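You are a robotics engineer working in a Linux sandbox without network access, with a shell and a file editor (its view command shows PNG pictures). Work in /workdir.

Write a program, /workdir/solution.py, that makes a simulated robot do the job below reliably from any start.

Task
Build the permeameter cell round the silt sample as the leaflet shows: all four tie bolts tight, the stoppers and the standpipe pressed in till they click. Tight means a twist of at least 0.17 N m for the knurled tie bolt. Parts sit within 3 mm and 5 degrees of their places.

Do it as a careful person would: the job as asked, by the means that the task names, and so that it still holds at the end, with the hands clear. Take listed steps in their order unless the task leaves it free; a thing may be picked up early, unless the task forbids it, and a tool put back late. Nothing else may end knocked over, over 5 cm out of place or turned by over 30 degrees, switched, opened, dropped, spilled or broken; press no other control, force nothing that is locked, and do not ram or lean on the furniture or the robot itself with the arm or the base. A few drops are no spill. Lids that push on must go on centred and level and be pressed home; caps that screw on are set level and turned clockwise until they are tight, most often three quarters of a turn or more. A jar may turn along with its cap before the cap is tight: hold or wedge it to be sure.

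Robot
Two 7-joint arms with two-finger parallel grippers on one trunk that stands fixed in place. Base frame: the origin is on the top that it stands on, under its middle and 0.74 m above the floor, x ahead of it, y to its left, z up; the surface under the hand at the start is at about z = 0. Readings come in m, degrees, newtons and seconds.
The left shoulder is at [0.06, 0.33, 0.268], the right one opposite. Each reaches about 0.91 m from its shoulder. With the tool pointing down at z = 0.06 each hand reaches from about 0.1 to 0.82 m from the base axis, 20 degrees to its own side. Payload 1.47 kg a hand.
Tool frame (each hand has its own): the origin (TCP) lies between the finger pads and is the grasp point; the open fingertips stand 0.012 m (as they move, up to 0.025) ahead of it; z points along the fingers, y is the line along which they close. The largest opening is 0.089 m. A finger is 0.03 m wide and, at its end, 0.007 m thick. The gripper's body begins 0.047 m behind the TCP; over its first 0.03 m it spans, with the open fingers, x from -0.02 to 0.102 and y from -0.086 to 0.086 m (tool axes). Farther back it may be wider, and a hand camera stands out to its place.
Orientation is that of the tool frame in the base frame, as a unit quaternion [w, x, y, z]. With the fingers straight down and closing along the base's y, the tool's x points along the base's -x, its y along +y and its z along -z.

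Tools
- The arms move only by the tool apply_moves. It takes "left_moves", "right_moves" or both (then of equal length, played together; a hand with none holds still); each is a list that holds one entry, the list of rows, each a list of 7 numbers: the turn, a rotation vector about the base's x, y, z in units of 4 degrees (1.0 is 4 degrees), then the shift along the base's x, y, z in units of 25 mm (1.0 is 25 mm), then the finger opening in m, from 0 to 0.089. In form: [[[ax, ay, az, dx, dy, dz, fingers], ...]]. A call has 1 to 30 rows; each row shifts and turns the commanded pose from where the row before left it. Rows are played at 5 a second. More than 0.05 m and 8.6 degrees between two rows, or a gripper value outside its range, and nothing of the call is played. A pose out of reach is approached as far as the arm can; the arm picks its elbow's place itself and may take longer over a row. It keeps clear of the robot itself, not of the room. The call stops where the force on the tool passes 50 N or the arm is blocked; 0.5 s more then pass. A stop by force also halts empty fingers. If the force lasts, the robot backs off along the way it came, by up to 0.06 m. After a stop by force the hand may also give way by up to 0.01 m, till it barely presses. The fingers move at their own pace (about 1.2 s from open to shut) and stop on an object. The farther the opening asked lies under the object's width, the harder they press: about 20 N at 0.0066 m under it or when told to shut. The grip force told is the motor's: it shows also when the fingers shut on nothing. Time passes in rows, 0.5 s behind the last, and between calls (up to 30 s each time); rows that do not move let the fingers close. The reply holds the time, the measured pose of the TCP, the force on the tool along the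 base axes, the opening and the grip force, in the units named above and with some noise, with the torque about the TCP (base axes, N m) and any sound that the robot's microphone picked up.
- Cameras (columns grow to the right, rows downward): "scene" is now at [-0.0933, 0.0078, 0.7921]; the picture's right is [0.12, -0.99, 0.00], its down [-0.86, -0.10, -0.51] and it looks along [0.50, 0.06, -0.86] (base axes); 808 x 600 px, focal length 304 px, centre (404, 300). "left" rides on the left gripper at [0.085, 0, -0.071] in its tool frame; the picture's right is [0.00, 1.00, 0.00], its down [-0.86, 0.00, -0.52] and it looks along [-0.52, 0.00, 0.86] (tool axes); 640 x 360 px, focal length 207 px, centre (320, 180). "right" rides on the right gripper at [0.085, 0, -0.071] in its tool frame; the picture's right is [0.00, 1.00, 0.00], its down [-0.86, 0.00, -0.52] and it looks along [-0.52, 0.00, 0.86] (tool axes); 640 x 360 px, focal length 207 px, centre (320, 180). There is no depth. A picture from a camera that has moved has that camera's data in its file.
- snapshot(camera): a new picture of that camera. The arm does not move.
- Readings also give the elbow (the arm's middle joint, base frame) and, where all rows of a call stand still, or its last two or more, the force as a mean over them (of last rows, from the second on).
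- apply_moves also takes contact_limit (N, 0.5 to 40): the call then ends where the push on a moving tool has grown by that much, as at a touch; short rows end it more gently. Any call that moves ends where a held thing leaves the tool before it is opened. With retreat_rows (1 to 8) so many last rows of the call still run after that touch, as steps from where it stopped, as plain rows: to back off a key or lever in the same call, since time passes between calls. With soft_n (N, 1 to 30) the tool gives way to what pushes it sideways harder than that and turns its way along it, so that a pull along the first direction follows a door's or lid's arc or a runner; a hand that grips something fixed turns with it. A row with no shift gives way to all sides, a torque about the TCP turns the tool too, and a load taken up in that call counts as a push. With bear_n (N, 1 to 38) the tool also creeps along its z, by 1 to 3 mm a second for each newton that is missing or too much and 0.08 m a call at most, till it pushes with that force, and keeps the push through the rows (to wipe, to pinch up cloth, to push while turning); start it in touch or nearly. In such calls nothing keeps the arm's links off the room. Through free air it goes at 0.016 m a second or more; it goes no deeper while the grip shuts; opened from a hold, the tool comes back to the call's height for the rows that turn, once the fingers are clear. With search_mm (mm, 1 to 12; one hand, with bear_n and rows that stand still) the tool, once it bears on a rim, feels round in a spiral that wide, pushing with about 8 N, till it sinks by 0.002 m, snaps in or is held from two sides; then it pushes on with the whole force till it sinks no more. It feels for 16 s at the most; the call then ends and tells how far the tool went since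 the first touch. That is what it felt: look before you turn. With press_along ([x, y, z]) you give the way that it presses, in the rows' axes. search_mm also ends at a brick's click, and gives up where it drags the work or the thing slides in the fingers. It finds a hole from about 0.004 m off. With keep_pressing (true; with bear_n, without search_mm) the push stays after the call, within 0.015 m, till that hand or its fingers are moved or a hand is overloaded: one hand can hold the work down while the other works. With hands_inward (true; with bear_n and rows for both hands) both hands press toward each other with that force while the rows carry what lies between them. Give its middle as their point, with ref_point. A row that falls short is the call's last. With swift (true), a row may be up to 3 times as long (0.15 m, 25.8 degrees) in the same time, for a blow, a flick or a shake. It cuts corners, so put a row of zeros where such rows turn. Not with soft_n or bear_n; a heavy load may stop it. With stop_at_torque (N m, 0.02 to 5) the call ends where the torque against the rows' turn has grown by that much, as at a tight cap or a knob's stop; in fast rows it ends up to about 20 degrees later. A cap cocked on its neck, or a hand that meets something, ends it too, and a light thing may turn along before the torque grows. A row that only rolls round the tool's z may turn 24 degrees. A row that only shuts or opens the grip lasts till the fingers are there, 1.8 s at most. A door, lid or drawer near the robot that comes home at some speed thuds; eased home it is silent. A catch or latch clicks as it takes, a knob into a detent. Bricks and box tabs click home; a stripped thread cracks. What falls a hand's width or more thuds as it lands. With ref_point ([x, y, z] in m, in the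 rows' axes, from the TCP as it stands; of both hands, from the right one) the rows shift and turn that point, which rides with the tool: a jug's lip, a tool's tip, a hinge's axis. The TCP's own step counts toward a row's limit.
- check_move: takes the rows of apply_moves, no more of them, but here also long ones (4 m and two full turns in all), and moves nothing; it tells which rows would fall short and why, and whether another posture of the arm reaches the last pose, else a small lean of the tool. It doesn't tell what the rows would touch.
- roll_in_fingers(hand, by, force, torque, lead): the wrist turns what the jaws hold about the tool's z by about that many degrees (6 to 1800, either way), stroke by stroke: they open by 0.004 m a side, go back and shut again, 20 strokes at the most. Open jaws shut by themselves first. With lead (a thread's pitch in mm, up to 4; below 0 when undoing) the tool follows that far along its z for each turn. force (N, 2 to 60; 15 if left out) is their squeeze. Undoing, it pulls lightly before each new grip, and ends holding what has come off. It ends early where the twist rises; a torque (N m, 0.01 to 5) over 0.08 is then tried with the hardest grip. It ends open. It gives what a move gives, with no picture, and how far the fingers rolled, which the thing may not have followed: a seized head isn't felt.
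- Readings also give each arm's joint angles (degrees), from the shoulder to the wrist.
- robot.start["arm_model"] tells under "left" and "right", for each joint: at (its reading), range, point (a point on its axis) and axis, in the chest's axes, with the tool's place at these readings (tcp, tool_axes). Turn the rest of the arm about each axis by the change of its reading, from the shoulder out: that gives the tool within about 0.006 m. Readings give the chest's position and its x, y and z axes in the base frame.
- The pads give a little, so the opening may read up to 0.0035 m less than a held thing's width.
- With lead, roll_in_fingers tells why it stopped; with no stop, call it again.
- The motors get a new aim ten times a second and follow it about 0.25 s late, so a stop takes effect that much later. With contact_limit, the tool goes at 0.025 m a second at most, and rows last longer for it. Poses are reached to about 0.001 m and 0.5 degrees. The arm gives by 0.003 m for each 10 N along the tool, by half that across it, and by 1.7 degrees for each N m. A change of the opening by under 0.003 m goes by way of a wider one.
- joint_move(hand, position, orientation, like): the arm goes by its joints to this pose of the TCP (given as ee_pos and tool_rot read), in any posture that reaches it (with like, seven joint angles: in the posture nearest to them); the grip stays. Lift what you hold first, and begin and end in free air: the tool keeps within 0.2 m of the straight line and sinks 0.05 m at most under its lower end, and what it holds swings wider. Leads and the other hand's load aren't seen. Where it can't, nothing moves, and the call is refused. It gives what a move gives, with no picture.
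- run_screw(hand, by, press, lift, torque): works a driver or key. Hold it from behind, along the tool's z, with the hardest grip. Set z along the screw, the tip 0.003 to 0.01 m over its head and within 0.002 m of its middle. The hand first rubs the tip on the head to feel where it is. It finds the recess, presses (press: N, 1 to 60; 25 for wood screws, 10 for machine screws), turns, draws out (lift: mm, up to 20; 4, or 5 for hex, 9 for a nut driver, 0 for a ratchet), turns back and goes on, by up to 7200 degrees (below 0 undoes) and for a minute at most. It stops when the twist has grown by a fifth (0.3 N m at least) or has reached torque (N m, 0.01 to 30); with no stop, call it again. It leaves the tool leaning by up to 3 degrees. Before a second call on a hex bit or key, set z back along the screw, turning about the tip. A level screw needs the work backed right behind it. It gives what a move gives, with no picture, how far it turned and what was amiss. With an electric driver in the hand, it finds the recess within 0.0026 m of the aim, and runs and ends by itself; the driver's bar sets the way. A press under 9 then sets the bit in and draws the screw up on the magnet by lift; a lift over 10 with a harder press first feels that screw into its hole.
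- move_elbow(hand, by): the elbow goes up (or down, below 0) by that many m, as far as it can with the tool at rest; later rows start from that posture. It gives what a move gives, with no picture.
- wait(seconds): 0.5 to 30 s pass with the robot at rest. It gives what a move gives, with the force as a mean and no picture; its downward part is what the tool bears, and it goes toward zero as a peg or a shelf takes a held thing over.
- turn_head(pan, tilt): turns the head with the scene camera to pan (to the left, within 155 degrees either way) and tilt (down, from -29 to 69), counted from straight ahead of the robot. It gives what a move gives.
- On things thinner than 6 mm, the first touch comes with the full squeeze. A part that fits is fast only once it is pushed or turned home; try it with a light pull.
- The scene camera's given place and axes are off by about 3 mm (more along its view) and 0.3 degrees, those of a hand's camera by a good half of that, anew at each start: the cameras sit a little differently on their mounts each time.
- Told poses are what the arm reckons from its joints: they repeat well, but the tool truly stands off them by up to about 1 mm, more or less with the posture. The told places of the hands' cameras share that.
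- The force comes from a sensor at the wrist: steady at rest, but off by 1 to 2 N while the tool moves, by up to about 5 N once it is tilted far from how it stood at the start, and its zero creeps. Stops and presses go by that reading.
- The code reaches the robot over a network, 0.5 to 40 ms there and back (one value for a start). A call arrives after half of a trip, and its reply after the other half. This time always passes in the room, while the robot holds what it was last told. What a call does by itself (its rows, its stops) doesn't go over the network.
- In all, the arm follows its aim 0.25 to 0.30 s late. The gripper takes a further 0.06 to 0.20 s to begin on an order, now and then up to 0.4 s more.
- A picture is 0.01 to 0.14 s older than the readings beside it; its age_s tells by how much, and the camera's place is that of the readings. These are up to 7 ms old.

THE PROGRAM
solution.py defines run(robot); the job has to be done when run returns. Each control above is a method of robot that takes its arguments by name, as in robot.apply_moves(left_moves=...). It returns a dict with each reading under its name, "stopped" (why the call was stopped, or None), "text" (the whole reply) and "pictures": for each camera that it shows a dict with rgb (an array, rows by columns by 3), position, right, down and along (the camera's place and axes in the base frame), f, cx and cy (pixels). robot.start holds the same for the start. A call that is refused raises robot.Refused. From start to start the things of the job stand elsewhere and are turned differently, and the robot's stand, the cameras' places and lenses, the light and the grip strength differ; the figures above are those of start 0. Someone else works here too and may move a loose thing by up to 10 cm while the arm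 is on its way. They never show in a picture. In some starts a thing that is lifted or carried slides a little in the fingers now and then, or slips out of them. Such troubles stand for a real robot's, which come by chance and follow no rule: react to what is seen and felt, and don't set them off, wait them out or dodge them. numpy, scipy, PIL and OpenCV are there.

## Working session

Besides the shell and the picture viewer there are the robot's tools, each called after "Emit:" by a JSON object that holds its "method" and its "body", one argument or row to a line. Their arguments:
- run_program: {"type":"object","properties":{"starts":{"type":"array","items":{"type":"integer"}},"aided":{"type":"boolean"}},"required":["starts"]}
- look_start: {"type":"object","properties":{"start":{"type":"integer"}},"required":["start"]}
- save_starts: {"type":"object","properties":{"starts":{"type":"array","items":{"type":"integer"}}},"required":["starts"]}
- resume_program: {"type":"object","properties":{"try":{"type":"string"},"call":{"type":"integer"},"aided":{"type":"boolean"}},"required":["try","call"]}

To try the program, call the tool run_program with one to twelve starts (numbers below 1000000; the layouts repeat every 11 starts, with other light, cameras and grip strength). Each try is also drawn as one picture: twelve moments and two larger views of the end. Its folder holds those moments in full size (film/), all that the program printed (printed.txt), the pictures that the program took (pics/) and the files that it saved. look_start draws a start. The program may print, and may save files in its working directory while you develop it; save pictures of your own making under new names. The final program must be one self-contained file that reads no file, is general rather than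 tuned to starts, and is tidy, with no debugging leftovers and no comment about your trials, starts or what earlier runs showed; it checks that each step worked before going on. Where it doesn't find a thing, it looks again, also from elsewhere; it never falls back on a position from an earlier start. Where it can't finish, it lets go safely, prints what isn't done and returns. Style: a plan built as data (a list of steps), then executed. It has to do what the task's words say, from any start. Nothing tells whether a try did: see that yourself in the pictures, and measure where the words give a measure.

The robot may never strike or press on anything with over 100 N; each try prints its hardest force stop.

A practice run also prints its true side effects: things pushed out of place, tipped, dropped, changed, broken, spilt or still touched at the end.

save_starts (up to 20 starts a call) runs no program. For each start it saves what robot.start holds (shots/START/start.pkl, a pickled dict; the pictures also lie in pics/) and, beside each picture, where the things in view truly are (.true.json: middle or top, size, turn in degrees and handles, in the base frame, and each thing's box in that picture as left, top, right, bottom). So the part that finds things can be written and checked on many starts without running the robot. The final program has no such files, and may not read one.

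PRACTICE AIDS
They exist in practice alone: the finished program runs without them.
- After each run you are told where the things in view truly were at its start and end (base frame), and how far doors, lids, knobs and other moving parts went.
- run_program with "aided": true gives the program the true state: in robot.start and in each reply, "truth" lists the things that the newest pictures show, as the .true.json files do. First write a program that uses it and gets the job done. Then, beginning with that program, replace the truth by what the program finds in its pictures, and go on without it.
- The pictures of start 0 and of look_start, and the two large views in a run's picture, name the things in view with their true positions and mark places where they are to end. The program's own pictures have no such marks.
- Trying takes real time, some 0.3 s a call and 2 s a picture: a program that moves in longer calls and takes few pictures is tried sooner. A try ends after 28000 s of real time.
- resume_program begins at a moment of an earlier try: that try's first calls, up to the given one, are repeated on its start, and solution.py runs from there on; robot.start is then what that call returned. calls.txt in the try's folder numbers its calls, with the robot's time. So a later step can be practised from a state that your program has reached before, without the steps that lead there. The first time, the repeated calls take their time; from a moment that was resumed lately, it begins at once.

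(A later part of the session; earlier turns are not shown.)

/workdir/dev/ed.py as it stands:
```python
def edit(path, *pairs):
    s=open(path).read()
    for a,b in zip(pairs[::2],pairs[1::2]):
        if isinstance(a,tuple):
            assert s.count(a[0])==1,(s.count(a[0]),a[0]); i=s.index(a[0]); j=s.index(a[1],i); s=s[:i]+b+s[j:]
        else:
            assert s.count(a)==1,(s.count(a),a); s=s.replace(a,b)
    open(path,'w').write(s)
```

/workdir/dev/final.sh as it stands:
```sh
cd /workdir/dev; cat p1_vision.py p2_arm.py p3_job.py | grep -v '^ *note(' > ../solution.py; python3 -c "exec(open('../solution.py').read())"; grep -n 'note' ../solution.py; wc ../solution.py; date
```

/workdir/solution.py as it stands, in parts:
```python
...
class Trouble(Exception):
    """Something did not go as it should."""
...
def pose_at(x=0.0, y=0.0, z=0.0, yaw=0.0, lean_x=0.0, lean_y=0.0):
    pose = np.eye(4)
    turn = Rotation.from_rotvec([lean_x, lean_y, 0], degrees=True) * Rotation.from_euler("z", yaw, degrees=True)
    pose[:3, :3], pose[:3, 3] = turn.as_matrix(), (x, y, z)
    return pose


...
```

```bash
cd /workdir/dev; ls; wc -l p1_vision.py p2_arm.py p3_job.py; cat p3_job.py
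```

```text
brief.sh
build.sh
devtail.py
drops.pkl
e1.py
e2.py
e3.py
e4.py
e5.py
e6.py
ed.py
final.sh
final_024.py
geo.py
lib0.py
lib1.py
m2.py
m3.py
m4.py
meas.py
o1.txt
o2.txt
o3.txt
o4.txt
o5.txt
o6.txt
p1_old.py
p1_v19.py
p1_v22.py
p1_vision.py
p2_arm.py
p2_v19.py
p2_v22.py
p3_job.py
p3_old.py
p3_v19.py
p3_v22.py
t_bundle.py
t_cache.py
t_col.py
t_col2.py
t_d.py
t_dims.py
t_dr2.py
t_drops.py
t_elb.py
t_find.py
t_inv.py
t_load.py
t_pipe.py
t_post.py
t_seq.py
t_slip.py
t_tmp.py
t_tmp2.py
t_tray.py
t_tum.py
t_v.py
x1.py
x10.py
x2.py
x3.py
x4.py
x5.py
x6.py
x7.py
x8.py
x9.py
xrun.py
  698 p1_vision.py
  164 p2_arm.py
  883 p3_job.py
 1745 total


# ---------------------------------------------------------------- the bench

CLEARANCE = 15
TRAY_RIM, LOW_PARTS, TALL_PARTS = 18, 62, 160       # the heights of what may stand anywhere
LEAFLET = Solid(pose_at(288, lean_y=-32) @ pose_at(x=-100), -100, 280, 100, 700)      # the room left to its stand
EASIEST_FIRST = [HEAD, RING, STONE, STOPPER, BUSH, BOLT, PIPE, GASKET, SPRING, COLLAR]


@dataclass(eq=False)
class Thing:
    part: Part
    pose: np.ndarray
    sure: bool = True           # whether its height and lean are known
    failed: tuple = ()          # the yaws at which a hand did not get it
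    step: "Step" = None         # the step that built it in

    @property
    def body(self):
        return self.part.body(self.pose)

    @property
    def middle(self):
        return self.part.middle(self.pose)

    @property
    def is_askew(self):
        return tilt_of(self.pose) > 3

    @property
    def is_stored(self):
        return abs(self.pose[2, 3] - self.part.stored_at) < 2.5 and not self.is_askew

    @property
    def opening(self):
        """How far the fingers open round it."""
        return self.part.width + self.part.room + 6 * self.is_askew

    def hand_on(self, yaw):
        """The hand that takes it at a yaw.

        A round part that is askew is taken from straight above, by its level diameter; a gasket then by its highest point.
        """
        part, (*place, _, lean_x, lean_y) = self.part, numbers_of(self.pose)
        if self.is_askew and part is not HEAD:
            uphill = self.pose[:3, :2] @ self.pose[2, :2] / np.linalg.norm(self.pose[2, :2])
            tips = pose_at(*self.middle + (part.aside or -7) * uphill - [0, 0, 7], yaw)
        else:
            height = part.tips if self.is_stored else max(part.tips, 0.6)
            tips = pose_at(*place, yaw, lean_x, lean_y) @ pose_at(y=part.aside, z=height, lean_y=part.lean)
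        return numbers_of(tips @ pose_at(z=tips_ahead(part.width)), yaw)

    def skew(self, yaw):
        """How far from square on it the fingers of that hand would shut."""
        if not self.is_askew or self.part is HEAD:
            return 0.0
        off = yaw - bearing(self.pose[:2, 2])
        return wrap(off + 90, 180) if self.part.aside else wrap(off, 180) * np.linalg.norm(self.pose[:2, 2])


def bodies(things):
    return [s for thing in things for s in thing.body]


def nearest(values, value):
    return min(values, key=lambda v: abs(v - value))


def row_yaw(things):
    """The direction of the line that some things stand on."""
    places = np.array([thing.pose[:2, 3] for thing in things])
    return bearing(np.linalg.svd(places - places.mean(0))[2][0])


class Bench:
    """What is known to stand on the bench."""

    def __init__(self, base):
        self.cell, self.loose, self.rack = [Thing(BASE, base)], [], []
        self.tray_yaw, self.homes = None, []        # homes: the things as they were first found in the trays

    @property
    def base(self):
        return self.cell[0].pose

    def built(self, part):
        return next((thing for thing in self.cell if thing.part is part), None)

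    def lying(self, part):
        return [thing for thing in self.loose if thing.part is part]

    def solids(self, without=None):
        """The bodies of all things but one; a bolt is left out with its rack."""
        things = [thing for thing in self.cell + self.loose if thing is not without]
        return bodies(things) + ([] if without and without.part is BOLT else self.rack)

    def shift_cell(self, thing, pose):
        """Takes a new pose of a thing of the cell, and of all that was built on it."""
        shift = pose @ inverse(thing.pose)
        for other in self.cell[self.cell.index(thing):]:
            other.pose = shift @ other.pose

    def take_inventory(self, looks, wanted):
        """Finds the wanted parts in the trays, from groups of views, each with its middle."""
        self.loose = []
        for part in sorted(wanted, key=EASIEST_FIRST.index):
            known = self.solids(Thing(part, None))
            hits = [(*hit, views) for views, middle in looks
                    for hit in search(views, part, part.stored_at, middle, 240, known, in_tray=True)]
            found = []
            for score, pose, views in sorted(hits, key=lambda hit: -hit[0]):
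                if score > 0.68 and len(found) < wanted[part] and all(apart(pose, t.pose) > 1.5 * part.radius for t in found):
                    height = fit(views, part, pose, STANDING, known).pose[2, 3]
                    found.append(Thing(part, pose, sure=abs(height - part.stored_at) < 4.5))
                    note("   found", part.name, round(score, 2), pose[:2, 3], round(height - part.stored_at, 1))
            self.loose += found
            if all(home.part is not part for home in self.homes):
                self.homes += map(replace, found)
            self.infer_holders()

    def infer_holders(self):
        """Takes the bolts' rack and the direction of the gaskets' rest from the parts that they hold."""
        bolts, gaskets = ([thing for thing in self.lying(part) if thing.is_stored] for part in (BOLT, GASKET))
        if len(bolts) >= max(2, len(self.rack)):
            self.rack = [Solid(pose_at(*bolt.pose[:2, 3], 0, row_yaw(bolts)), 0, 131, 27, 12) for bolt in bolts]
        if len(gaskets) == 2 and self.tray_yaw is None:
            self.tray_yaw = row_yaw(gaskets)

    def is_vacant(self, middles, without=None):
        """Whether a part's middle can be at some points, beside all that is known."""
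        others = [thing.middle for thing in self.cell + self.loose if thing is not without]
        return np.all([LEAFLET.gap(middles) > 5] + [s.gap(middles) > -4 for s in self.solids(without)]
                      + [np.linalg.norm(middles - other, axis=-1) > 12 for other in others], axis=0)

    def has_room(self, thing, pose):
        """Whether a thing can be in a pose, without reaching into anything that is known."""
        part = thing.part
        core = apply(pose, np.vstack([spots(share * part.height, 0.7 * part.solids[-1].half_x) for share in (0.2, 0.8)]))
        return self.is_vacant(part.middle(pose), thing) and all(s.gap(core).min() > -3 for s in [*self.solids(thing), LEAFLET])

    def resting_places(self, part, around):
        """Where a part may have come to rest: round a point on the bench or in a tray, or on the cell."""
        places = [grid(around, 171, {2, max(2, part.stored_at - 2)}, 3)]
        for s in bodies(self.cell) if apart(pose_at(*around), self.base) < 240 else ():
            top = grid(s.pose[:2, 3], np.hypot(s.half_x, s.half_y or 0), [s.top], 3)
            places.append(top[s.gap(top) < 1])
        places = np.vstack(places)
        return places[self.is_vacant(places + [0, 0, min(part.radius, part.height / 2)], Thing(part, None))]

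    def free_spots(self, part):
        """Poses on the floor of the trays that parts have left, and that have room for this one."""
        spots = [home.pose for home in self.homes if home.part.stored_at == TRAY_FLOOR and home.part.radius > part.radius - 8]
        return [spot for spot in spots if all(s.gap(apply(spot, (0, 0, 8))) > min(part.radius + 8, 50) for s in self.solids())]

    def crowding(self, hand, opening, without=None):
        """A measure of how near a hand comes to things; zero where it is well clear."""
        shell = apply(pose_at(*hand), hand_shell(opening))
        return sum(max(0.0, 10 - s.gap(shell).min()) ** 2 for s in [*self.solids(without), LEAFLET])

    def clear_heights(self, hands, points, floor):
        """For some places of a hand: how high it must be for points that ride with it to pass over all things."""
        riding = np.array([apply(pose_at(*hand[:2], 0, *hand[3:]), points) for hand in hands])
        under = np.full(riding.shape[:2], float(floor))
        for s in self.solids():
            near = s.gap(riding * [1, 1, 0] + [0, 0, s.top]) < CLEARANCE
            under[near] = np.maximum(under[near], s.top)
        return (under - riding[..., 2]).max(1) + CLEARANCE

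    def way(self, start, goal, points, floor):
        """Places on a way that rises straight up, keeps just clear of all things, and comes straight down."""
        count = int(np.ceil(max(np.hypot(*(goal - start)[:2]) / 30, (abs(goal - start)[3:]).sum() / 7.9, 1)))
        places = np.linspace(start, goal, 3 * count + 1)
        heights = maximum_filter1d(self.clear_heights(places, points, floor), 9, mode="nearest")
        heights[[0, -1]] = np.maximum(heights[[0, -1]], (start[2], goal[2]))
        places[:, 2] = np.minimum(np.maximum.accumulate(heights), np.maximum.accumulate(heights[::-1])[::-1])
        places[:, 2] = maximum_filter1d(places[:, 2], 3, mode="nearest")
        return [*places[::3], *[goal] * int(places[-1, 2] > goal[2])]


# ---------------------------------------------------------------- the job

SIDES = {"right": -1, "left": 1}
TRAY_MIDDLES = [(470, -280), (470, 280)]                # ahead of the robot, and to the left of the base
OTHER_MIDDLES = [(470, -110), (470, 110), (600, -280), (600, 280), (470, -390), (470, 390)]
ROUND_LOOKS = [(90, -40), (30, 65), (-85, 5)]           # places of the hand: ahead of a middle, and outward
PARKED = (480, 330, 330)
NUDGES = [(1.2, 0), (-1.2, 0), (0, 1.2), (0, -1.2), (2.4, 0), (-2.4, 0), (0, 2.4), (0, -2.4)]
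THREAD_PITCH, STROKE, TORQUE = 1.0, 300, 0.24
TRIES = 5


@dataclass
class Load:
    """A part in a hand."""
    arm: Arm
    thing: Thing
    grasp: np.ndarray           # where the hand took it
    taken: np.ndarray           # its pose in the hand then
    shown: float = 0.0          # how far below that the camera then showed it
    slid: float = 0.0           # how far it has slid down since

    @property
    def pose(self):
        return self.taken @ pose_at(z=-self.slid)

    @property
    def origin(self):
        return (self.arm.pose @ self.pose)[:3, 3]

    @property
    def points(self):
        return np.vstack([s.faces() for s in self.thing.part.body(self.pose)])

    @property
    def righting_lean(self):
        """How far the hand must lean for the part to fall onto its foot when it is let go."""
        part, tilt = self.thing.part, np.degrees(np.arctan2(self.pose[0, 2], self.pose[2, 2]))
        safe = np.degrees(np.arctan2(2 * part.radius, part.height)) - 22
        tilt -= 180 * (part.reversible and tilt > 72)
        return np.clip(np.clip(tilt, -safe, safe) - tilt, -30, 65)

    def is_held(self):
        fits = abs(self.arm.width - self.thing.part.width) < (9 if self.thing.is_askew else 2.5)
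        return fits and self.arm.reading("gripper_force") > 3

    def slide_in(self, view):
        return slide_of(view, self.thing.part, self.arm.pose @ self.taken)

    def watch(self, view):
        slid = self.slide_in(view) - self.shown
        self.slid = slid if slid > 1.8 else 0.0
        note("slid", round(slid, 1))


class Job:
    def __init__(self, robot):
        self.robot, self.todo = robot, list(PLAN)
        self.arms = {side: Arm(robot, side) for side in SIDES}
        self.bench = self.active = self.load = self.lost_at = None

    # ---- getting about

    def use(self, side):
        """The arm of that side, at ease and with the other out of its way."""
        if self.active and self.active.side != side:
            self.park(self.active)
        self.active = self.arms[side]
        self.ease(25)
        return self.active

    def ease(self, limit):
        """Unwinds the working arm, well over all things, if it is wound further than a limit."""
        arm = self.active
        if arm.winding > limit:
            top = max(TALL_PARTS, *(s.top for s in self.bench.solids()))
            arm.move(at_least(arm.aim, top + 85))
            arm.unwind(arm.aim[:3] + [*arm.strain(arm.aim * [1, 1, 1, 1, 0, 0]), 0])

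    def side_of(self, place):
        return "left" if place[1] > self.bench.base[1, 3] else "right"

    def side_for(self, thing):
        """The side that a thing is taken from: its own, or near the cell that of its tray."""
        home = next((home for home in self.bench.homes if home.part is thing.part), thing)
        return self.side_of(0.8 * thing.middle + 0.2 * home.middle)

    def park(self, arm):
        x, out, z = PARKED
        self.travel(arm, np.array([x, SIDES[arm.side] * out + self.bench.base[1, 3], z, arm.home_yaw, 0, 0]), floor=TALL_PARTS)

    def travel(self, arm, goal, opening=None, floor=LOW_PARTS):
        """Goes to the goal over all that is in the way; a load is carried low, so that it can't fall far."""
        points = np.vstack([hand_shell(arm.opening), hand_shell(opening or arm.opening)])
        if self.load:
            points, floor = np.vstack([points, self.load.points]), TRAY_RIM
        arm.move(*self.bench.way(arm.aim, goal, points, floor), opening=opening, still=2)

    def look_from(self, arm, hand, floor=LOW_PARTS):
        """A view from a place, or from as near it as leaves the hand reach and room."""
        hand = shifted(hand, *arm.strain(hand))
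        while self.bench.crowding(hand, arm.opening):
            hand = shifted(hand, z=20)
        self.travel(arm, hand, floor=floor)
        return arm.view()

    def look_at(self, arm, point, distance, yaw):
        place = point - apply(pose_at(yaw=yaw), CAMERA_AT + distance * CAMERA_ALONG)
        return self.look_from(arm, np.array([*place, yaw, 0, 0]))

    def look_round(self, middle):
        """Views of the bench round a place, from three sides."""
        arm = self.use(self.side_of(middle))
        places = [(np.clip(middle[0] + x, 370, 640), middle[1] + SIDES[arm.side] * out) for x, out in ROUND_LOOKS]
        return [self.look_from(arm, np.array([*place, 220, arm.home_yaw, 0, 0]), TALL_PARTS) for place in places]

    def awkwardness(self, arm, hand, opening, without=None):
        """A measure of how little room and reach a hand has at a place, and of how far it is turned."""
        strain = np.linalg.norm(arm.strain(hand))
        return self.bench.crowding(hand, opening, without) + 2 * strain + abs(hand[3] - arm.home_yaw - 5) / 100

    def best_yaw(self, arm, hand_at, opening, yaws, without=None):
        return min(yaws, key=lambda yaw: self.awkwardness(arm, hand_at(yaw), opening, without))

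    @staticmethod
    def yaws(arm, along=None):
< truncated lines 381-639 >
...f.load.origin - self.seat_of(step)[:3, 3])
        return arm

    def lower(self, step, limit, proud, beyond):
        """Feels the load down to its seat, and round about where it stays more than proud over it.

        Returns whether it is surely down: one that has slid in the fingers only seems to stay up.
        """
        load, arm, stops = self.load, self.load.arm, []
        middle = pose_at(*arm.aim)

        def sink(nudge):
            if stops:
                above = shifted(arm.aim, z=3)
                arm.move(above, np.array([*apply(middle, (*nudge, 0))[:2], *above[2:]]))
            arm.feel(load.origin[2] - step.seat[2] + beyond, limit)
            self.check_load()
            if not stops and load.origin[2] - step.seat[2] > proud:
                load.watch(arm.view())
            note("lowered", bool(arm.reply["stopped"]), round(load.origin[2] - step.seat[2], 1), arm.reading("force"))
            return load.origin[2] - step.seat[2]

        for nudge in [(0, 0), *NUDGES]:
            over = sink(nudge)
            if over < proud:
                return over + load.slid < proud
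            stops.append((over + 0.8 * any(nudge), nudge))
        if sink(min(stops)[1]) > proud + 8:
            raise Trouble(f"the {step.part.name} does not go down to its seat")
        return False

    def let_go(self, step):
        """Opens the fingers, and counts the part to the cell."""
        self.load.arm.set_opening(step.part.width + step.part.room)
        self.load = None
        self.bench.cell.append(Thing(step.part, self.seat_of(step), step=step))

    def strike_off(self):
        """Counts the part last let go as lost."""
        self.lost_at = self.bench.cell.pop().pose[:2, 3]

    def is_placed(self, step):
        return self.bench.cell[-1].step is step

    def looks_seated(self, thing):
        """Rises from a part that was set down, and looks whether it sits right."""
        arm, part = self.active, thing.part
        clear = thing.pose[2, 3] + max(part.tips + 45, part.height + 10) + tips_ahead(part.width)
        arm.move(at_least(arm.aim, clear), pace=15, still=2)
        found = fit([arm.view()], part, thing.pose, (3, 3, 0.05, 3 * (part is HEAD), 0, 0))
        note("placed", part.name, numbers_of(inverse(thing.pose) @ found.pose)[:4], round(found.match, 2), round(found.seen, 2))
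        off, turn = apart(found.pose, thing.pose), wrap(yaw_of(found.pose) - yaw_of(thing.pose))
        if part is HEAD and found.match > 0.6:
            thing.pose = pose_at(*found.pose[:2, 3], thing.pose[2, 3], yaw_of(found.pose))
        return found.match > 0.45 and off < 2.5 and abs(turn) < 3

    def over_top(self, thing):
        """Brings the fingertips over a thing's top; returns the hand's height at which they should meet it."""
        arm, part = self.active, thing.part
        hand = np.array([*thing.pose[:2, 3], thing.pose[2, 3] + part.height + tips_ahead(part.feeler), arm.aim[3], 0, 0])
        arm.move(at_least(arm.aim, hand[2] + 14), shifted(hand, z=14), opening=part.feeler, still=3)
        return hand[2]

    def probe(self, thing, beyond=2.5):
        """Feels for a thing's top; returns how far over its place that is, or None if nothing is met."""
        arm, height = self.active, self.over_top(thing)
        met = arm.feel(14 + beyond, 2.5)
        over = arm.pose[2, 3] - height
        arm.move(shifted(arm.aim, z=12))
        note("probed", thing.part.name, met, round(over, 1))
        return over if met else None

    def centre(self, step):
        """Pushes a part toward the middle of its seat, with the fingers on either side of it."""
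        arm, part, seat = self.active, step.part, self.seat_of(step)
        width = part.width if part is HEAD else 2 * part.radius

        def hand_at(yaw):
            return np.array([*seat[:2, 3], seat[2, 3] + part.tips + tips_ahead(width), yaw, 0, 0])

        yaws = self.yaws(arm, yaw_of(seat)) if part is HEAD else [y for y in self.yaws(arm) if 65 < abs(y - arm.aim[3]) < 115]
        hand = hand_at(self.best_yaw(arm, hand_at, width + 12, yaws, self.bench.cell[-1]))
        self.travel(arm, shifted(hand, z=part.height - part.tips + 14), width + 12)
        if self.reach_round(arm, hand, width) < 6:
            hand, across = arm.aim, apply(pose_at(yaw=hand[3]), (0, 0.8, 0))
            arm.set_opening(width + 0.5)
            arm.move(shifted(hand, *across), shifted(hand, *-across), hand)
            arm.set_opening(width + 12)

    def settle(self, step, felt_down):
        """Makes sure that the part last set down is on its seat, and helps it there."""
        thing = self.bench.cell[-1]
        for helped in range(5):
            looks_right = self.looks_seated(thing)
            if looks_right and felt_down:
                return
            over = self.probe(thing, 0.0 if thing.part is BUSH and looks_right else 2.5)    # spare the loose head plate
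            if over is None and not looks_right:
                break
            if (over or 0) < 1.8 and (looks_right or helped > 1):
                return
            self.centre(step)
            felt_down = False
        self.strike_off()
        raise Trouble(f"the {thing.part.name} is not on its seat")

    # ---- the kinds of step

    def set_down(self, step, sure=True, **feeling):
        felt_down = False
        if not self.is_placed(step):
            self.bring(step)
            felt_down = self.lower(step, **feeling)
            self.let_go(step)
        self.settle(step, sure and felt_down)

    def stack(self, step):
        """Sets a part down on the one before."""
        self.set_down(step, limit=3, proud=2.8, beyond=3)

    def drop_round(self, step):
        """Lets a gasket down over a stone, till the inner finger rests on that, and drops it round it."""
        self.set_down(step, sure=False, limit=3, proud=17, beyond=0)

    def set_in(self, step):
        """Sets a bush in its hole, without pushing on the loose head plate."""
        self.set_down(step, limit=2, proud=2.2, beyond=-0.3)

    def insert(self, step):
        """Passes a bolt through its bush into its socket."""
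        if not self.is_placed(step):
            self.bring(step)
            self.lower(step, limit=2.5, proud=12, beyond=3)
            self.let_go(step)
        elif self.probe(self.bench.cell[-1]) is None:
            self.strike_off()
            raise Trouble("the bolt is not in its socket")
        self.ease(8)        # the strokes that follow swing the elbow too

    def plug(self, step):
        """Presses a part into its port till it clicks."""
        if not self.is_placed(step):
            arm = self.bring(step)
            arm.clicked = False
            self.lower(step, limit=3, proud=8, beyond=0)
            for force, options in ((7, {}), (11, {"search_mm": 3})):
                if not arm.clicked:
                    arm.bear(force, **options)
                    note("pressed", force, arm.clicked, self.load.origin - self.seat_of(step)[:3, 3], arm.reading("force"))
            if not arm.clicked and self.load.origin[2] - step.seat[2] > 4:
                raise Trouble(f"the {step.part.name} does not enter its port")
            self.let_go(step)
        arm, thing = self.active, self.bench.cell[-1]
        if not arm.clicked:
            self.over_top(thing)
            arm.feel(17, 3)
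            arm.bear(22)
        if not self.looks_seated(thing) or not arm.clicked:
            over = self.probe(thing)
            if over is None:
                self.strike_off()
            if over is None or over > 1.5:
                arm.clicked = False
                raise Trouble(f"the {step.part.name} is not home")

    # ---- the bolts

    def bolt_at(self, corner):
        return next(thing for thing in self.bench.cell if thing.part is BOLT and thing.step.seat[:2] == corner)

    def grip_on(self, bolt):
        """The place of the hand that holds a bolt's knob."""
        return np.array([*bolt.pose[:2, 3], bolt.pose[2, 3] + BOLT.tips + tips_ahead(BOLT.width)])

    def reach_knob(self, bolt):
        """Brings the open fingers round a bolt's knob."""
        self.ease(42)
        arm, grip = self.active, self.grip_on(bolt)
        if np.linalg.norm(grip - arm.aim[:3]) > 4:
            hand = np.array([*grip, arm.mid_wrist + np.clip(arm.wrist_angle, -100, 100), 0, 0])
            arm.move(at_least(arm.aim, grip[2] + 28), shifted(hand, z=28), opening=BOLT.width + BOLT.room)
            if arm.feel(28, 5):
                raise Trouble("the fingers met something on their way round a knob")
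        return arm

    def run_down(self, step):
        """Spins a bolt down to the step's height with long strokes, and feels that it has got there."""
        bolt = self.bolt_at(step.seat[:2])
        way = bolt.pose[2, 3] - step.seat[2]
        strokes = int(np.ceil(way / THREAD_PITCH * 360 / STROKE - 0.1))
        for _ in range(strokes):
            arm, turn, grip = self.reach_knob(bolt), way / THREAD_PITCH * 360 / strokes, self.grip_on(bolt)
            start = np.array([*grip, arm.mid_wrist + turn / 2, 0, 0])
            rows = arm.rows_to(np.array([*grip, arm.aim[3], 0, 0])) + arm.rows_to(start)
            rows += arm.rows_at_rest(1, BOLT.width - BOLT.squeeze) + arm.rows_to(start - [0, 0, way / strokes, turn, 0, 0])
            stopped = arm.play(rows + arm.rows_at_rest(1, BOLT.width + 7))
            arm.take_stock(0.5)
            if stopped:
                arm.set_opening(BOLT.width + BOLT.room)
                raise Trouble(f"the stroke was stopped ({stopped})")
            bolt.pose = pose_at(z=-way / strokes) @ bolt.pose
        if way > 2:
            over = self.probe(bolt)
            if over is None:
                raise Trouble("the knob is not to be felt")
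            bolt.pose = pose_at(z=over) @ bolt.pose
            if over > 1.5:
                raise Trouble("the bolt did not go down as it was turned")

    def tighten(self, step):
        """Goes round the bolts crosswise, a little at a time, till each is tight and the others stay so."""
        tight = 0
        for corner in islice(cycle(CORNERS), 32):
            bolt = self.bolt_at(corner)
            arm = self.reach_knob(bolt)
            arm.reply = self.robot.roll_in_fingers(hand=arm.side, by=240, lead=THREAD_PITCH, torque=TORQUE)
            arm.take_stock()
            arm.opening, rolled = arm.width, arm.reply["fingers rolled"]
            bolt.pose = pose_at(z=-THREAD_PITCH * rolled / 360) @ bolt.pose
            note("tightened", corner, rolled, arm.reply["stopped"], round(bolt.pose[2, 3], 1))
            tight = 0 if "torque" not in str(arm.reply["stopped"]) else tight + 1 if rolled < 35 else 1
            if tight == len(CORNERS):
                self.bench.built(HEAD).pose[2, 3] = step.seat[2]
                return
        raise Trouble("the bolts do not come tight")

    # ---- when things go wrong

    def recover(self):
        """Takes stock of what the working hand holds, and lifts it clear."""
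        arm = self.active
        if arm:
            arm.take_stock()
            arm.play(arm.rows_at_rest(4))
            if self.load and not self.load.is_held():
                place, source = self.load.origin[:2], self.load.thing.middle[:2]
                self.let_go(self.todo[0])
                if apart(pose_at(*place), self.bench.cell[-1].pose) > 15:      # else it may have dropped onto its seat
                    self.strike_off()
                    self.lost_at = 0.75 * place + 0.25 * source
            arm.play(arm.rows_to(shifted(arm.aim, z=20), 10))
            arm.take_stock()

    def put_back(self):
        """Puts what is held back where it was taken from."""
        arm, thing = self.load.arm, self.load.thing
        self.travel(arm, shifted(self.load.grasp, z=thing.part.height))
        arm.feel(thing.part.height + 2, 3)
        arm.set_opening(thing.opening)
        self.load = None

    def attempt(self, words, action, *arguments):
        """Tries an action, and again where it fails; returns whether it worked."""
        for _ in range(TRIES):
            try:
                note("STEP", words)
                action(self, *arguments)
                return True
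            except (Trouble, self.robot.Refused) as trouble:
                print(f"{words}: {trouble}")
                note("TROUBLE", trouble)
                self.recover()
        return False

    def withdraw(self):
        """Puts back what is held, and gets the working hand clear."""
        if self.load:
            self.put_back()
        if self.active:
            self.park(self.active)

    def carry_out(self):
        while self.todo and self.attempt(self.todo[0].words, self.todo[0].action, self.todo[0]):
            self.todo.pop(0)
        self.attempt("withdraw", Job.withdraw)
        print("Not done: " + ", ".join(step.words for step in self.todo) if self.todo else "The cell is built.")


# ---------------------------------------------------------------- the plan

@dataclass(frozen=True, eq=False)
class Step:
    words: str
    action: Callable
    part: Part = None           # the part that the step builds in
    on: Part = BASE             # the plate in whose axes its seat is given
    seat: tuple = (0, 0, 0)     # x and y in those axes, and the height over the bench
    entry: float = 20           # how far over the seat the part arrives


def at_corners(words, action, height, **more):
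    return [Step(f"{words} {k}", action, on=HEAD, seat=(*corner, height), **more) for k, corner in enumerate(CORNERS, 1)]


PLAN = [
    Step("find the base", Job.prepare),
    Step("find the parts", Job.survey),
    Step("lay the lower stone", Job.stack, STONE, seat=(0, 0, 21)),
    Step("put on the lower gasket", Job.drop_round, GASKET, seat=(0, 0, 25), entry=25),
    Step("stand the sample ring", Job.stack, RING, seat=(0, 0, 30)),
    Step("lay the upper stone", Job.stack, STONE, seat=(0, 0, 82)),
    Step("put on the upper gasket", Job.drop_round, GASKET, seat=(0, 0, 86), entry=25),
    Step("stand the spring", Job.stack, SPRING, seat=(0, 0, 95), entry=16),
    Step("put on the collar", Job.stack, COLLAR, seat=(0, 0, 91), entry=54),
    Step("put on the head plate", Job.stack, HEAD, seat=(0, 0, 130.8)),
    *at_corners("set in bush", Job.set_in, 140.5, part=BUSH),
    *chain(*zip(at_corners("put in bolt", Job.insert, 30.8, part=BOLT, entry=139),
                at_corners("start bolt", Job.run_down, 26.7))),
    *at_corners("snug bolt", Job.run_down, 26.1),
    *at_corners("draw down bolt", Job.run_down, 25.5),
    Step("tighten the bolts", Job.tighten, seat=(0, 0, 129.9)),
    Step("press in stopper 1", Job.plug, STOPPER, HEAD, (-PORT_PITCH, 0, 158), entry=23),
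    Step("press in stopper 2", Job.plug, STOPPER, HEAD, (PORT_PITCH, 0, 158), entry=23),
    Step("press in the standpipe", Job.plug, PIPE, HEAD, (0, 0, 158), entry=38),
]


def run(robot):
    Job(robot).carry_out()
```

```bash
cd /workdir/dev; cp p3_job.py p3_v25.py; python - <<'E'
from ed import edit
edit('p3_job.py',
'''            bolt.pose = pose_at(z=over) @ bolt.pose
            if over > 1.5:
                raise Trouble("the bolt did not go down as it was turned")
''','''            if over > 2.5:
                bolt.pose = pose_at(z=over - 1) @ bolt.pose
                raise Trouble("the bolt did not go down as it was turned")
''',
'Job.run_down, 26.1)','Job.run_down, 26.0)',
'Job.run_down, 25.5)','Job.run_down, 25.4)')
E
sh final.sh; cp ../solution.py final_026.py; wc -l ../solution.py; sed -n 280,545p p3_job.py
```

```text
 1727 10170 83873 ../solution.py
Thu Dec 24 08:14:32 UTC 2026
1727 ../solution.py
        """A view from a place, or from as near it as leaves the hand reach and room."""
        hand = shifted(hand, *arm.strain(hand))
        while self.bench.crowding(hand, arm.opening):
            hand = shifted(hand, z=20)
        self.travel(arm, hand, floor=floor)
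        return arm.view()

    def look_at(self, arm, point, distance, yaw):
        place = point - apply(pose_at(yaw=yaw), CAMERA_AT + distance * CAMERA_ALONG)
        return self.look_from(arm, np.array([*place, yaw, 0, 0]))

    def look_round(self, middle):
        """Views of the bench round a place, from three sides."""
        arm = self.use(self.side_of(middle))
        places = [(np.clip(middle[0] + x, 370, 640), middle[1] + SIDES[arm.side] * out) for x, out in ROUND_LOOKS]
        return [self.look_from(arm, np.array([*place, 220, arm.home_yaw, 0, 0]), TALL_PARTS) for place in places]

    def awkwardness(self, arm, hand, opening, without=None):
        """A measure of how little room and reach a hand has at a place, and of how far it is turned."""
        strain = np.linalg.norm(arm.strain(hand))
        return self.bench.crowding(hand, opening, without) + 2 * strain + abs(hand[3] - arm.home_yaw - 5) / 100

    def best_yaw(self, arm, hand_at, opening, yaws, without=None):
        return min(yaws, key=lambda yaw: self.awkwardness(arm, hand_at(yaw), opening, without))

    @staticmethod
    def yaws(arm, along=None):
        """The yaws that a hand may work at; with along, only those that lay its x along that direction."""
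        if along is None:
            return list(arm.home_yaw + np.arange(-90, 91, 7.5))
        turn = wrap(along - arm.home_yaw, 180)
        return [arm.home_yaw + t for t in (turn - 180, turn, turn + 180) if abs(t) < 125]

    # ---- finding things

    def locate_base(self):
        """Finds the base roughly."""
        views = [View(picture) for picture in self.robot.start["pictures"].values()] if self.active is None else []
        for pan in (None, 0, 20, -20):
            if pan is not None:
                for arm in self.arms.values():
                    arm.move(np.array([*arm.aim[:2], PARKED[2], *arm.aim[3:]]),
                             np.array([*np.multiply(PARKED, (1, SIDES[arm.side], 1)), arm.home_yaw, 0, 0]))
                self.robot.turn_head(pan=pan, tilt=60)
                views = [View(self.robot.snapshot(camera=c)["pictures"][c]) for c in ("scene", *SIDES)]
            fits = [found for found in map(find_base, views) if found]
            if fits:
                return max(fits, key=lambda f: f.match).pose
        raise Trouble("the base does not show")

    def prepare(self, step):
        """Finds the base, and with its help how each hand's camera truly sits."""
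        self.bench = Bench(self.locate_base())
        for arm in self.arms.values():
            self.park(arm)
        for side in SIDES:
            arm, views = self.use(side), []
            for distance, turn in ((300, 0), (220, 90), (220, -90)):
                views.append(self.look_at(arm, apply(self.bench.base, (0, 0, 25)), distance, arm.home_yaw + turn))
                found = find_base(views[-1])
                self.bench.cell[0].pose = found.pose if found else self.bench.base
            arm.mount, self.bench.cell[0].pose = calibrate(views)
            note("calibrated", side, arm.mount, numbers_of(self.bench.base))

    def wanted(self):
        """How many parts of each kind are still to be fetched."""
        return Counter(step.part for step in self.todo if step.part and step is not self.bench.cell[-1].step)

    def lacks(self, part):
        return len(self.bench.lying(part)) < self.wanted()[part]

    def middles(self, places):
        return [np.array([x, self.bench.base[1, 3] + y]) for x, y in places]

    def survey(self, step=None):
        """Finds the parts that are still to be built in: in the trays, else anywhere."""
        middles = sorted(self.middles(TRAY_MIDDLES), key=lambda m: self.side_of(m) != self.active.side)
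        looks = [(self.look_round(middle), middle) for middle in middles]
        self.bench.take_inventory(looks, self.wanted())
        for middle in [*middles, *self.middles(OTHER_MIDDLES)]:
            missing = sorted(filter(self.lacks, self.wanted()), key=lambda part: -part.height)
            if missing:
                views = looks.pop(0)[0] if looks else self.look_round(middle)
                for part in missing:
                    self.look_for(part, views, middle)

    def look_for(self, part, views, middle):
        """Finds parts of a kind that lie out of their places, and makes sure of them from nearer by."""
        known, tried = self.bench.solids(Thing(part, None)), []
        hits = find_astray(views, part, self.bench.resting_places(part, middle), known, 40)
        note("look for", part.name, middle, [(round(s, 2), part.middle(p), round(tilt_of(p))) for s, p in hits[:4]])
        for thing in (Thing(part, pose) for score, pose in hits if score > 0.33):
            is_new = all(np.linalg.norm(thing.middle - other) > 15 for other in tried)
            if self.lacks(part) and len(tried) < 3 and is_new and self.bench.has_room(thing, thing.pose):
                tried.append(thing.middle)
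                if self.pin_down(thing):
                    self.bench.loose.append(thing)
                    self.bench.infer_holders()

    def pin_down(self, thing):
        """Takes a thing's height and lean too, from three sides; returns whether it is there."""
        part, known = thing.part, self.bench.solids(thing)
        arm = self.use(self.side_for(thing))
        views = [self.look_at(arm, thing.middle + [0, 0, part.height / 2], 175, arm.home_yaw + turn) for turn in (-75, 0, 75)]
        foot = max(0.0, thing.middle[2] - part.height / 2)
        hits = find_astray(views, part, grid(thing.middle, 12, np.arange(max(0.0, foot - 24), foot + 8, 3), 3), known)
        note("pinned", part.name, [(round(s, 2), part.middle(p), round(tilt_of(p))) for s, p in hits[:3]])
        for score, pose in hits:
            if score > 0.47 and self.bench.has_room(thing, pose):
                thing.pose, thing.sure = levelled(views, part, pose, known), True
                return True
        return False

    def find(self, part):
        """Looks for a part that was lost: near where it last was, then everywhere."""
        if self.lost_at is not None and self.lacks(part):
            middle, self.lost_at = self.lost_at, None
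            self.look_for(part, self.look_round(middle), middle)
            if self.lacks(part):
                self.survey()
        elif not self.bench.lying(part):
            self.survey()
        if not self.bench.lying(part):
            raise Trouble(f"no {part.name} is to be seen")

    def watch_cell(self, arm, view):
        """Takes the pose of the top plate of the cell from a view; where it is gone, looks for it."""
        plate = self.bench.built(HEAD) or self.bench.cell[0]
        held = self.load.thing.part.body(arm.pose @ self.load.pose)
        blocks = held + bodies(self.bench.cell[self.bench.cell.index(plate) + 1:])
        spread = (2, 2, 0.05, 1 if plate.part is HEAD else 0.4, 0, 0)
        found = fit([view], plate.part, plate.pose, spread, blocks, (4.0, 3.0, 2.0, 1.5))
        note("cell", plate.part.name, numbers_of(found.pose)[:4], numbers_of(inverse(plate.pose) @ found.pose)[:4], round(found.match, 2), round(found.seen, 2))
        if found.match > 0.55:
            return self.bench.shift_cell(plate, pose_at(*found.pose[:2, 3], plate.pose[2, 3], yaw_of(found.pose)))
        for turn in (0, 70, -70):
            view = self.look_at(arm, apply(plate.pose, (0, 0, 25)), 260 - self.load.pose[2, 3], arm.home_yaw + turn)
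            fits = find_head(view, plate.pose[2, 3]) if plate.part is HEAD else [find_base(view)]
            if fits and fits[0] and fits[0].match > 0.5:
                self.bench.shift_cell(plate, facing(fits[0].pose, plate.pose))
                break
        raise Trouble(f"the {plate.part.name} is not where it was")

    # ---- taking things

    def grasp_for(self, thing, near=None):
        """Where a hand takes a thing, and how awkward that is; with near, at about that yaw."""
        arm = self.arms[self.side_for(thing)]

        def cost(yaw):
            failures = sum(abs(yaw - failed) < 40 for failed in thing.failed)
            return self.awkwardness(arm, thing.hand_on(yaw), thing.opening, thing) + thing.skew(yaw) ** 2 / 3 + 150 * failures

        along = {HEAD: yaw_of(thing.pose), GASKET: self.bench.tray_yaw if thing.is_stored else None}
        yaws = self.yaws(arm, along.get(thing.part))
        yaw = min(yaws, key=cost) if near is None else nearest(yaws, near)
        return thing.hand_on(yaw), cost(yaw)

    def approach(self, thing):
        """Brings a hand over a thing, and takes its place anew from there; returns whether it is still there."""
        known = self.bench.solids(thing)
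        for _ in range(2):
            if not thing.sure and not self.pin_down(thing):
                break
            arm = self.use(self.side_for(thing))
            self.travel(arm, shifted(self.grasp_for(thing)[0], z=55), thing.opening)
            if thing.is_askew:
                return True
            views, part = [arm.view()], thing.part if thing.is_stored else thing.part.astray
            hits = search(views, part, thing.pose[2, 3], thing.pose[:2, 3], 14, known)
            score, pose = max([*hits, evidence(views, part, thing.pose, known)], key=lambda hit: hit[0])
            note("close look", part.name, round(score, 2), numbers_of(pose)[:4], round(apart(pose, thing.pose), 1), self.grasp_for(thing))
            thing.sure = score > 0.35 and apart(pose, thing.pose) < 4
            if thing.sure:
                thing.pose = pose
                return True
        return False

    def reach_round(self, arm, hand, width):
        """Feels down to the place for a grip; returns how far short of it the fingers have to shut."""
        if arm.feel(arm.aim[2] - hand[2], 4):
            arm.move(shifted(arm.aim, z=tips_ahead(width) - tips_ahead(arm.opening) + 0.5))
        return arm.aim[2] - hand[2]

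    def pose_in_hand(self, arm, thing):
        """A thing's pose between fingers that have shut on it, which centres it and sets it straight."""
        if thing.is_askew:
            return inverse(arm.pose) @ thing.pose
        numbers = numbers_of(thing.pose)
        numbers[3] = self.bench.tray_yaw if thing.part is RING and self.bench.tray_yaw is not None else arm.aim[3]
        x, _, z, yaw, _, lean = numbers_of(inverse(arm.pose) @ pose_at(*numbers))
        return pose_at(x, -thing.part.aside, z, yaw, 0, lean)

    def take_up(self, part):
        """Takes up a part of that kind as it lies."""
        self.find(part)
        thing = min(self.bench.lying(part),
                    key=lambda t: (len(t.failed), round(self.grasp_for(t)[1] / 20), apart(t.pose, self.bench.base)))
        if not self.approach(thing):
            self.bench.loose.remove(thing)
            self.lost_at = thing.middle[:2]
            raise Trouble(f"the {part.name} is not where it was")
        arm = self.active
        grasp = self.grasp_for(thing, arm.aim[3])[0]
        free = max(s.top for s in thing.body) + tips_ahead(part.width) - grasp[2]       # the length in the fingers
        thing.sure, thing.failed = False, (*thing.failed, grasp[3])
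        arm.align(shifted(grasp, z=min(free + 8, 55)), (0, 0, 0))
        if self.reach_round(arm, grasp, part.width) > (9 if thing.is_askew else min(6, free - 2)):
            raise Trouble(f"the fingers met something on their way round the {part.name}")
        arm.set_opening(part.width - part.squeeze)
        load = Load(arm, thing, arm.aim.copy(), self.pose_in_hand(arm, thing))
        if not load.is_held():
            arm.set_opening(thing.opening)
            raise Trouble(f"the fingers did not get the {part.name}")
        self.load = load
        self.bench.loose.remove(thing)
        load.shown = 0.0 if thing.is_askew else load.slide_in(arm.view())
        note("taken", numbers_of(load.taken), arm.width, "shown", round(load.shown, 1))
        arm.move(shifted(arm.aim, z=25), pace=10)

    def set_right(self):
        """Lets a load that is askew fall onto its foot on a free spot."""
        load, arm, thing = self.load, self.load.arm, self.load.thing
        points = np.vstack([hand_shell(arm.opening), load.points])

        def hand_at(spot, yaw):
            turn = pose_at(yaw=yaw) @ pose_at(lean_y=load.righting_lean)
            height = TRAY_FLOOR - apply(turn, points)[:, 2].min()
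            return numbers_of(pose_at(*spot[:2, 3] - thing.part.middle(turn @ load.pose)[:2], height) @ turn, yaw)

        choices = [(spot, hand_at(spot, yaw)) for spot in self.bench.free_spots(thing.part)
                   for yaw in self.yaws(arm, yaw_of(spot) if thing.part is HEAD else None)]
        if not choices:
            raise Trouble(f"there is no room to set the {thing.part.name} right")
        spot, hand = min(choices, key=lambda choice: self.awkwardness(arm, choice[1], thing.opening))
        note("set right", spot[:2, 3], load.righting_lean, hand, self.awkwardness(arm, hand, thing.opening))
        self.travel(arm, shifted(hand, z=12))
        self.check_load()
        arm.feel(50, 4)
        arm.play(arm.rows_at_rest(6, thing.opening))
        self.load = None
        self.bench.loose.append(Thing(thing.part, spot, sure=False))

    def fetch(self, part):
        """Gets a part of that kind upright in a hand."""
        for _ in range(4):
            if self.load is None:
                self.take_up(part)
            if not self.load.thing.is_askew:
                return
            self.set_right()
        raise Trouble(f"the {part.name} does not stay upright")

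    # ---- placing things

    def seat_of(self, step):
        """The pose that a step's part is to end in."""
        plate = self.bench.built(step.on).pose
        return pose_at(*apply(plate, (*step.seat[:2], 0))[:2], step.seat[2], yaw_of(plate))

    def hand_for(self, step, yaw):
        """Where the hand stands when its load is on the seat."""
        load = self.load
        seat = pose_at(*self.seat_of(step)[:3, 3], yaw + yaw_of(load.pose))
        return numbers_of(seat @ inverse(load.pose), yaw)
```

```bash
cd /workdir/dev; cat p2_arm.py
```

```text
# ---------------------------------------------------------------- the arms

WIDE_OPEN = 89.0
CAMERA_AT, CAMERA_ALONG = np.array([-85.0, 0, 71]), np.array([0.518, 0, -0.855])     # in the hand's frame
WRIST_AT = (0, 0, 250)
EASY_REACH = (330, 620)         # how far out from its shoulder an arm works at ease


def tips_ahead(opening):
    """How far the fingertips stand ahead of the TCP."""
    return np.sqrt(55 ** 2 - (opening / 2 - 9) ** 2) - 30


def hand_shell(opening):
    """Points on the undersides and flanks of the fingers, the gripper, its camera and the wrist."""
    tip, pad = -tips_ahead(opening), opening / 2
    knuckle = 52 + 0.39 * opening
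    levels = [(tip, 15, pad, pad + 7), (tip + 10, 15, pad, pad + 13), (tip + 38, 15, pad, pad + 20),
              (tip + 54, 18, pad, pad + 35), (55, 20, 0, knuckle), (47, 24, 0, 52), (100, 32, 0, 52),
              (165, 45, 0, 45), (220, 60, 0, 60)]
    points = [(x, sign * y, z) for z, half, inner, outer in levels for sign in (1, -1)
              for x in np.linspace(-half, half, 7) for y in np.linspace(inner, outer, 2 + int((outer - inner) / 8))]
    return np.array(points + [(x, y, 60) for x in range(-110, -20, 10) for y in (-18, -6, 6, 18)])


def fingers(opening):
    """The fingers as solids that hide things from the hand's camera."""
    tip = -tips_ahead(opening)
    return [solid(tip + low, 60, 16, thick / 2 + 0.6, y=sign * (opening + thick) / 2)
            for sign in (1, -1) for low, thick in ((-1, 7), (9, 14), (40, 36))] + [solid(45, 80, 26, 55)]


def shifted(numbers, x=0.0, y=0.0, z=0.0):
    return numbers + [x, y, z, 0, 0, 0]


def at_least(numbers, z):
    """The same place, raised to a height if it is under that."""
    return shifted(numbers, z=max(0.0, z - numbers[2]))


class Arm:
    """One arm: its commanded pose as six numbers, its latest readings and its camera."""

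    def __init__(self, robot, side):
        self.robot, self.side, self.reply = robot, side, robot.start
        self.mount, self.opening, self.clicked = np.zeros(6), WIDE_OPEN, False
        self.shoulder = 1000 * np.array(robot.start["arm_model"][side]["point"][0][:2])
        yaw = yaw_of(self.pose)
        self.mid_wrist = yaw - self.wrist_angle
        self.home_yaw = self.mid_wrist + wrap(180 - self.mid_wrist)     # camera on the far side
        self.aim = numbers_of(self.pose, yaw)

    def reading(self, name):
        return np.array(self.reply[f"{self.side}_{name}"], float)

    @property
    def pose(self):
        pose = pose_at(*1000 * self.reading("ee_pos"))
        pose[:3, :3] = Rotation.from_quat(np.roll(self.reading("tool_rot"), -1)).as_matrix() * [-1, 1, -1]
        return pose

    @property
    def width(self):
        return 1000 * float(self.reading("gripper_width"))

    @property
    def wrist_angle(self):
        """The last joint's angle, counted like the hand's yaw."""
        return self.reading("joint angles")[-1] * self.robot.start["arm_model"][self.side]["axis"][-1][2]

    @property
    def winding(self):
        """How far the elbow, which wanders as the arm works, has swung from its place over the line to the hand."""
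        return abs(self.reading("joint angles")[[2, 4]]).max()

    def strain(self, hand):
        """The level step that would bring the wrist of a hand within easy reach."""
        out = apply(pose_at(*hand), WRIST_AT)[:2] - self.shoulder
        return out * (np.clip(np.linalg.norm(out), *EASY_REACH) / np.linalg.norm(out) - 1)

    def unwind(self, place):
        """Goes by the joints to a place, with the hand at its home yaw and the elbow over the line to it."""
        _, shoulder, upper, elbow, lower, wrist, _ = self.reading("joint angles")
        turn = -bearing(place, *self.shoulder)
        like = [turn, shoulder * np.cos(np.radians(upper)), 0, elbow, 0, wrist * np.cos(np.radians(lower)), turn]
        tool = Rotation.from_matrix(pose_at(yaw=self.home_yaw)[:3, :3] * [-1, 1, -1])
        with suppress(self.robot.Refused):
            self.reply = self.robot.joint_move(hand=self.side, position=(place / 1000).tolist(),
                                               orientation=np.roll(tool.as_quat(), 1).tolist(), like=np.array(like).tolist())
        self.take_stock()

    def rows_to(self, goal, pace=40.0):
        change = goal - self.aim
        lean = np.hypot(*change[4:])
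        only_rolls = np.hypot(*change[:2]) + lean < 1e-6 and abs(change[2]) < 2
        turns = abs(change[3]) / 23.5 if only_rolls else (abs(change[3]) + lean) / 8
        count = int(np.ceil(max(1, np.linalg.norm(change[:3]) / pace, turns)))
        way = [pose_at(*(self.aim + change * k / count)) for k in range(count + 1)]
        self.aim = np.array(goal, float)
        return [[*Rotation.from_matrix(b[:3, :3] @ a[:3, :3].T).as_rotvec(degrees=True) / 4,
                 *(b[:3, 3] - a[:3, 3]) / 25, self.opening / 1000] for a, b in zip(way, way[1:])]

    def rows_at_rest(self, count=1, opening=None):
        self.opening = self.opening if opening is None else float(np.clip(opening, 0, WIDE_OPEN))
        return count * [[0, 0, 0, 0, 0, 0, self.opening / 1000]]

    def play(self, rows, **options):
        """Plays rows; returns why they were stopped, if they were."""
        rows = np.array(rows, float).tolist()
        for first in range(0, len(rows), 30):
            self.reply = self.robot.apply_moves(**{f"{self.side}_moves": [rows[first:first + 30]]}, **options)
            self.clicked |= any(sound in str(self.reply.get("heard")) for sound in ("snap", "click"))
            if self.reply["stopped"]:
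                break
        return self.reply["stopped"]

    def take_stock(self, trust=1.0):
        """Brings the commanded pose up to date with the measured one; returns how far they differed."""
        off = numbers_of(self.pose, self.mid_wrist + self.wrist_angle) - self.aim
        self.aim += off * np.where(abs(off) > 1.2, 1.0, np.array([1, 1, 1, 1, 0.3, 0.3]) * trust)
        self.mid_wrist = self.aim[3] - self.wrist_angle
        return np.linalg.norm(off[:3])

    def move(self, *goals, pace=40.0, still=0, opening=None):
        """Goes through free air by way of the goals; a new opening is taken on after the first."""
        rows = self.rows_to(goals[0], pace) + self.rows_at_rest(len(goals) > 1, opening)
        for goal in goals[1:-1]:
            rows += self.rows_to(goal, pace)
        if len(goals) > 1:
            rows += self.rows_at_rest(len(goals) > 2) + self.rows_to(goals[-1], pace)
        stopped = self.play(rows + self.rows_at_rest(still))
        if self.take_stock(1.0 if stopped else 0.4) > 12 or stopped:
            raise Trouble(f"the {self.side} hand did not arrive ({stopped or 'out of reach'})")

    def align(self, goal, point):
        """Goes to the goal, and corrects till a point of the hand's frame stands where the goal puts it."""
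        wanted = apply(pose_at(*goal), point)
        self.move(goal)
        for _ in range(2):
            miss = (wanted - apply(self.pose, point))[:2]
            if np.linalg.norm(miss) > 0.55:
                self.move(shifted(self.aim, *0.65 * miss))      # short moves overshoot

    def feel(self, down, limit):
        """Goes down so far, or till something pushes back; returns whether something did."""
        stopped = self.play(self.rows_to(shifted(self.aim, z=-down), 5.0), contact_limit=limit)
        if stopped:
            self.take_stock()
        return bool(stopped)

    def bear(self, force, **options):
        """Pushes along the fingers with a force."""
        self.play(self.rows_at_rest(4), bear_n=force, **options)
        self.take_stock()

    def set_opening(self, opening):
        self.play(self.rows_at_rest(1, opening))

    def view(self):
        picture = self.robot.snapshot(camera=self.side)["pictures"][self.side]
        return View(picture, self.mount, [f.moved(self.pose) for f in fingers(self.width)])
```

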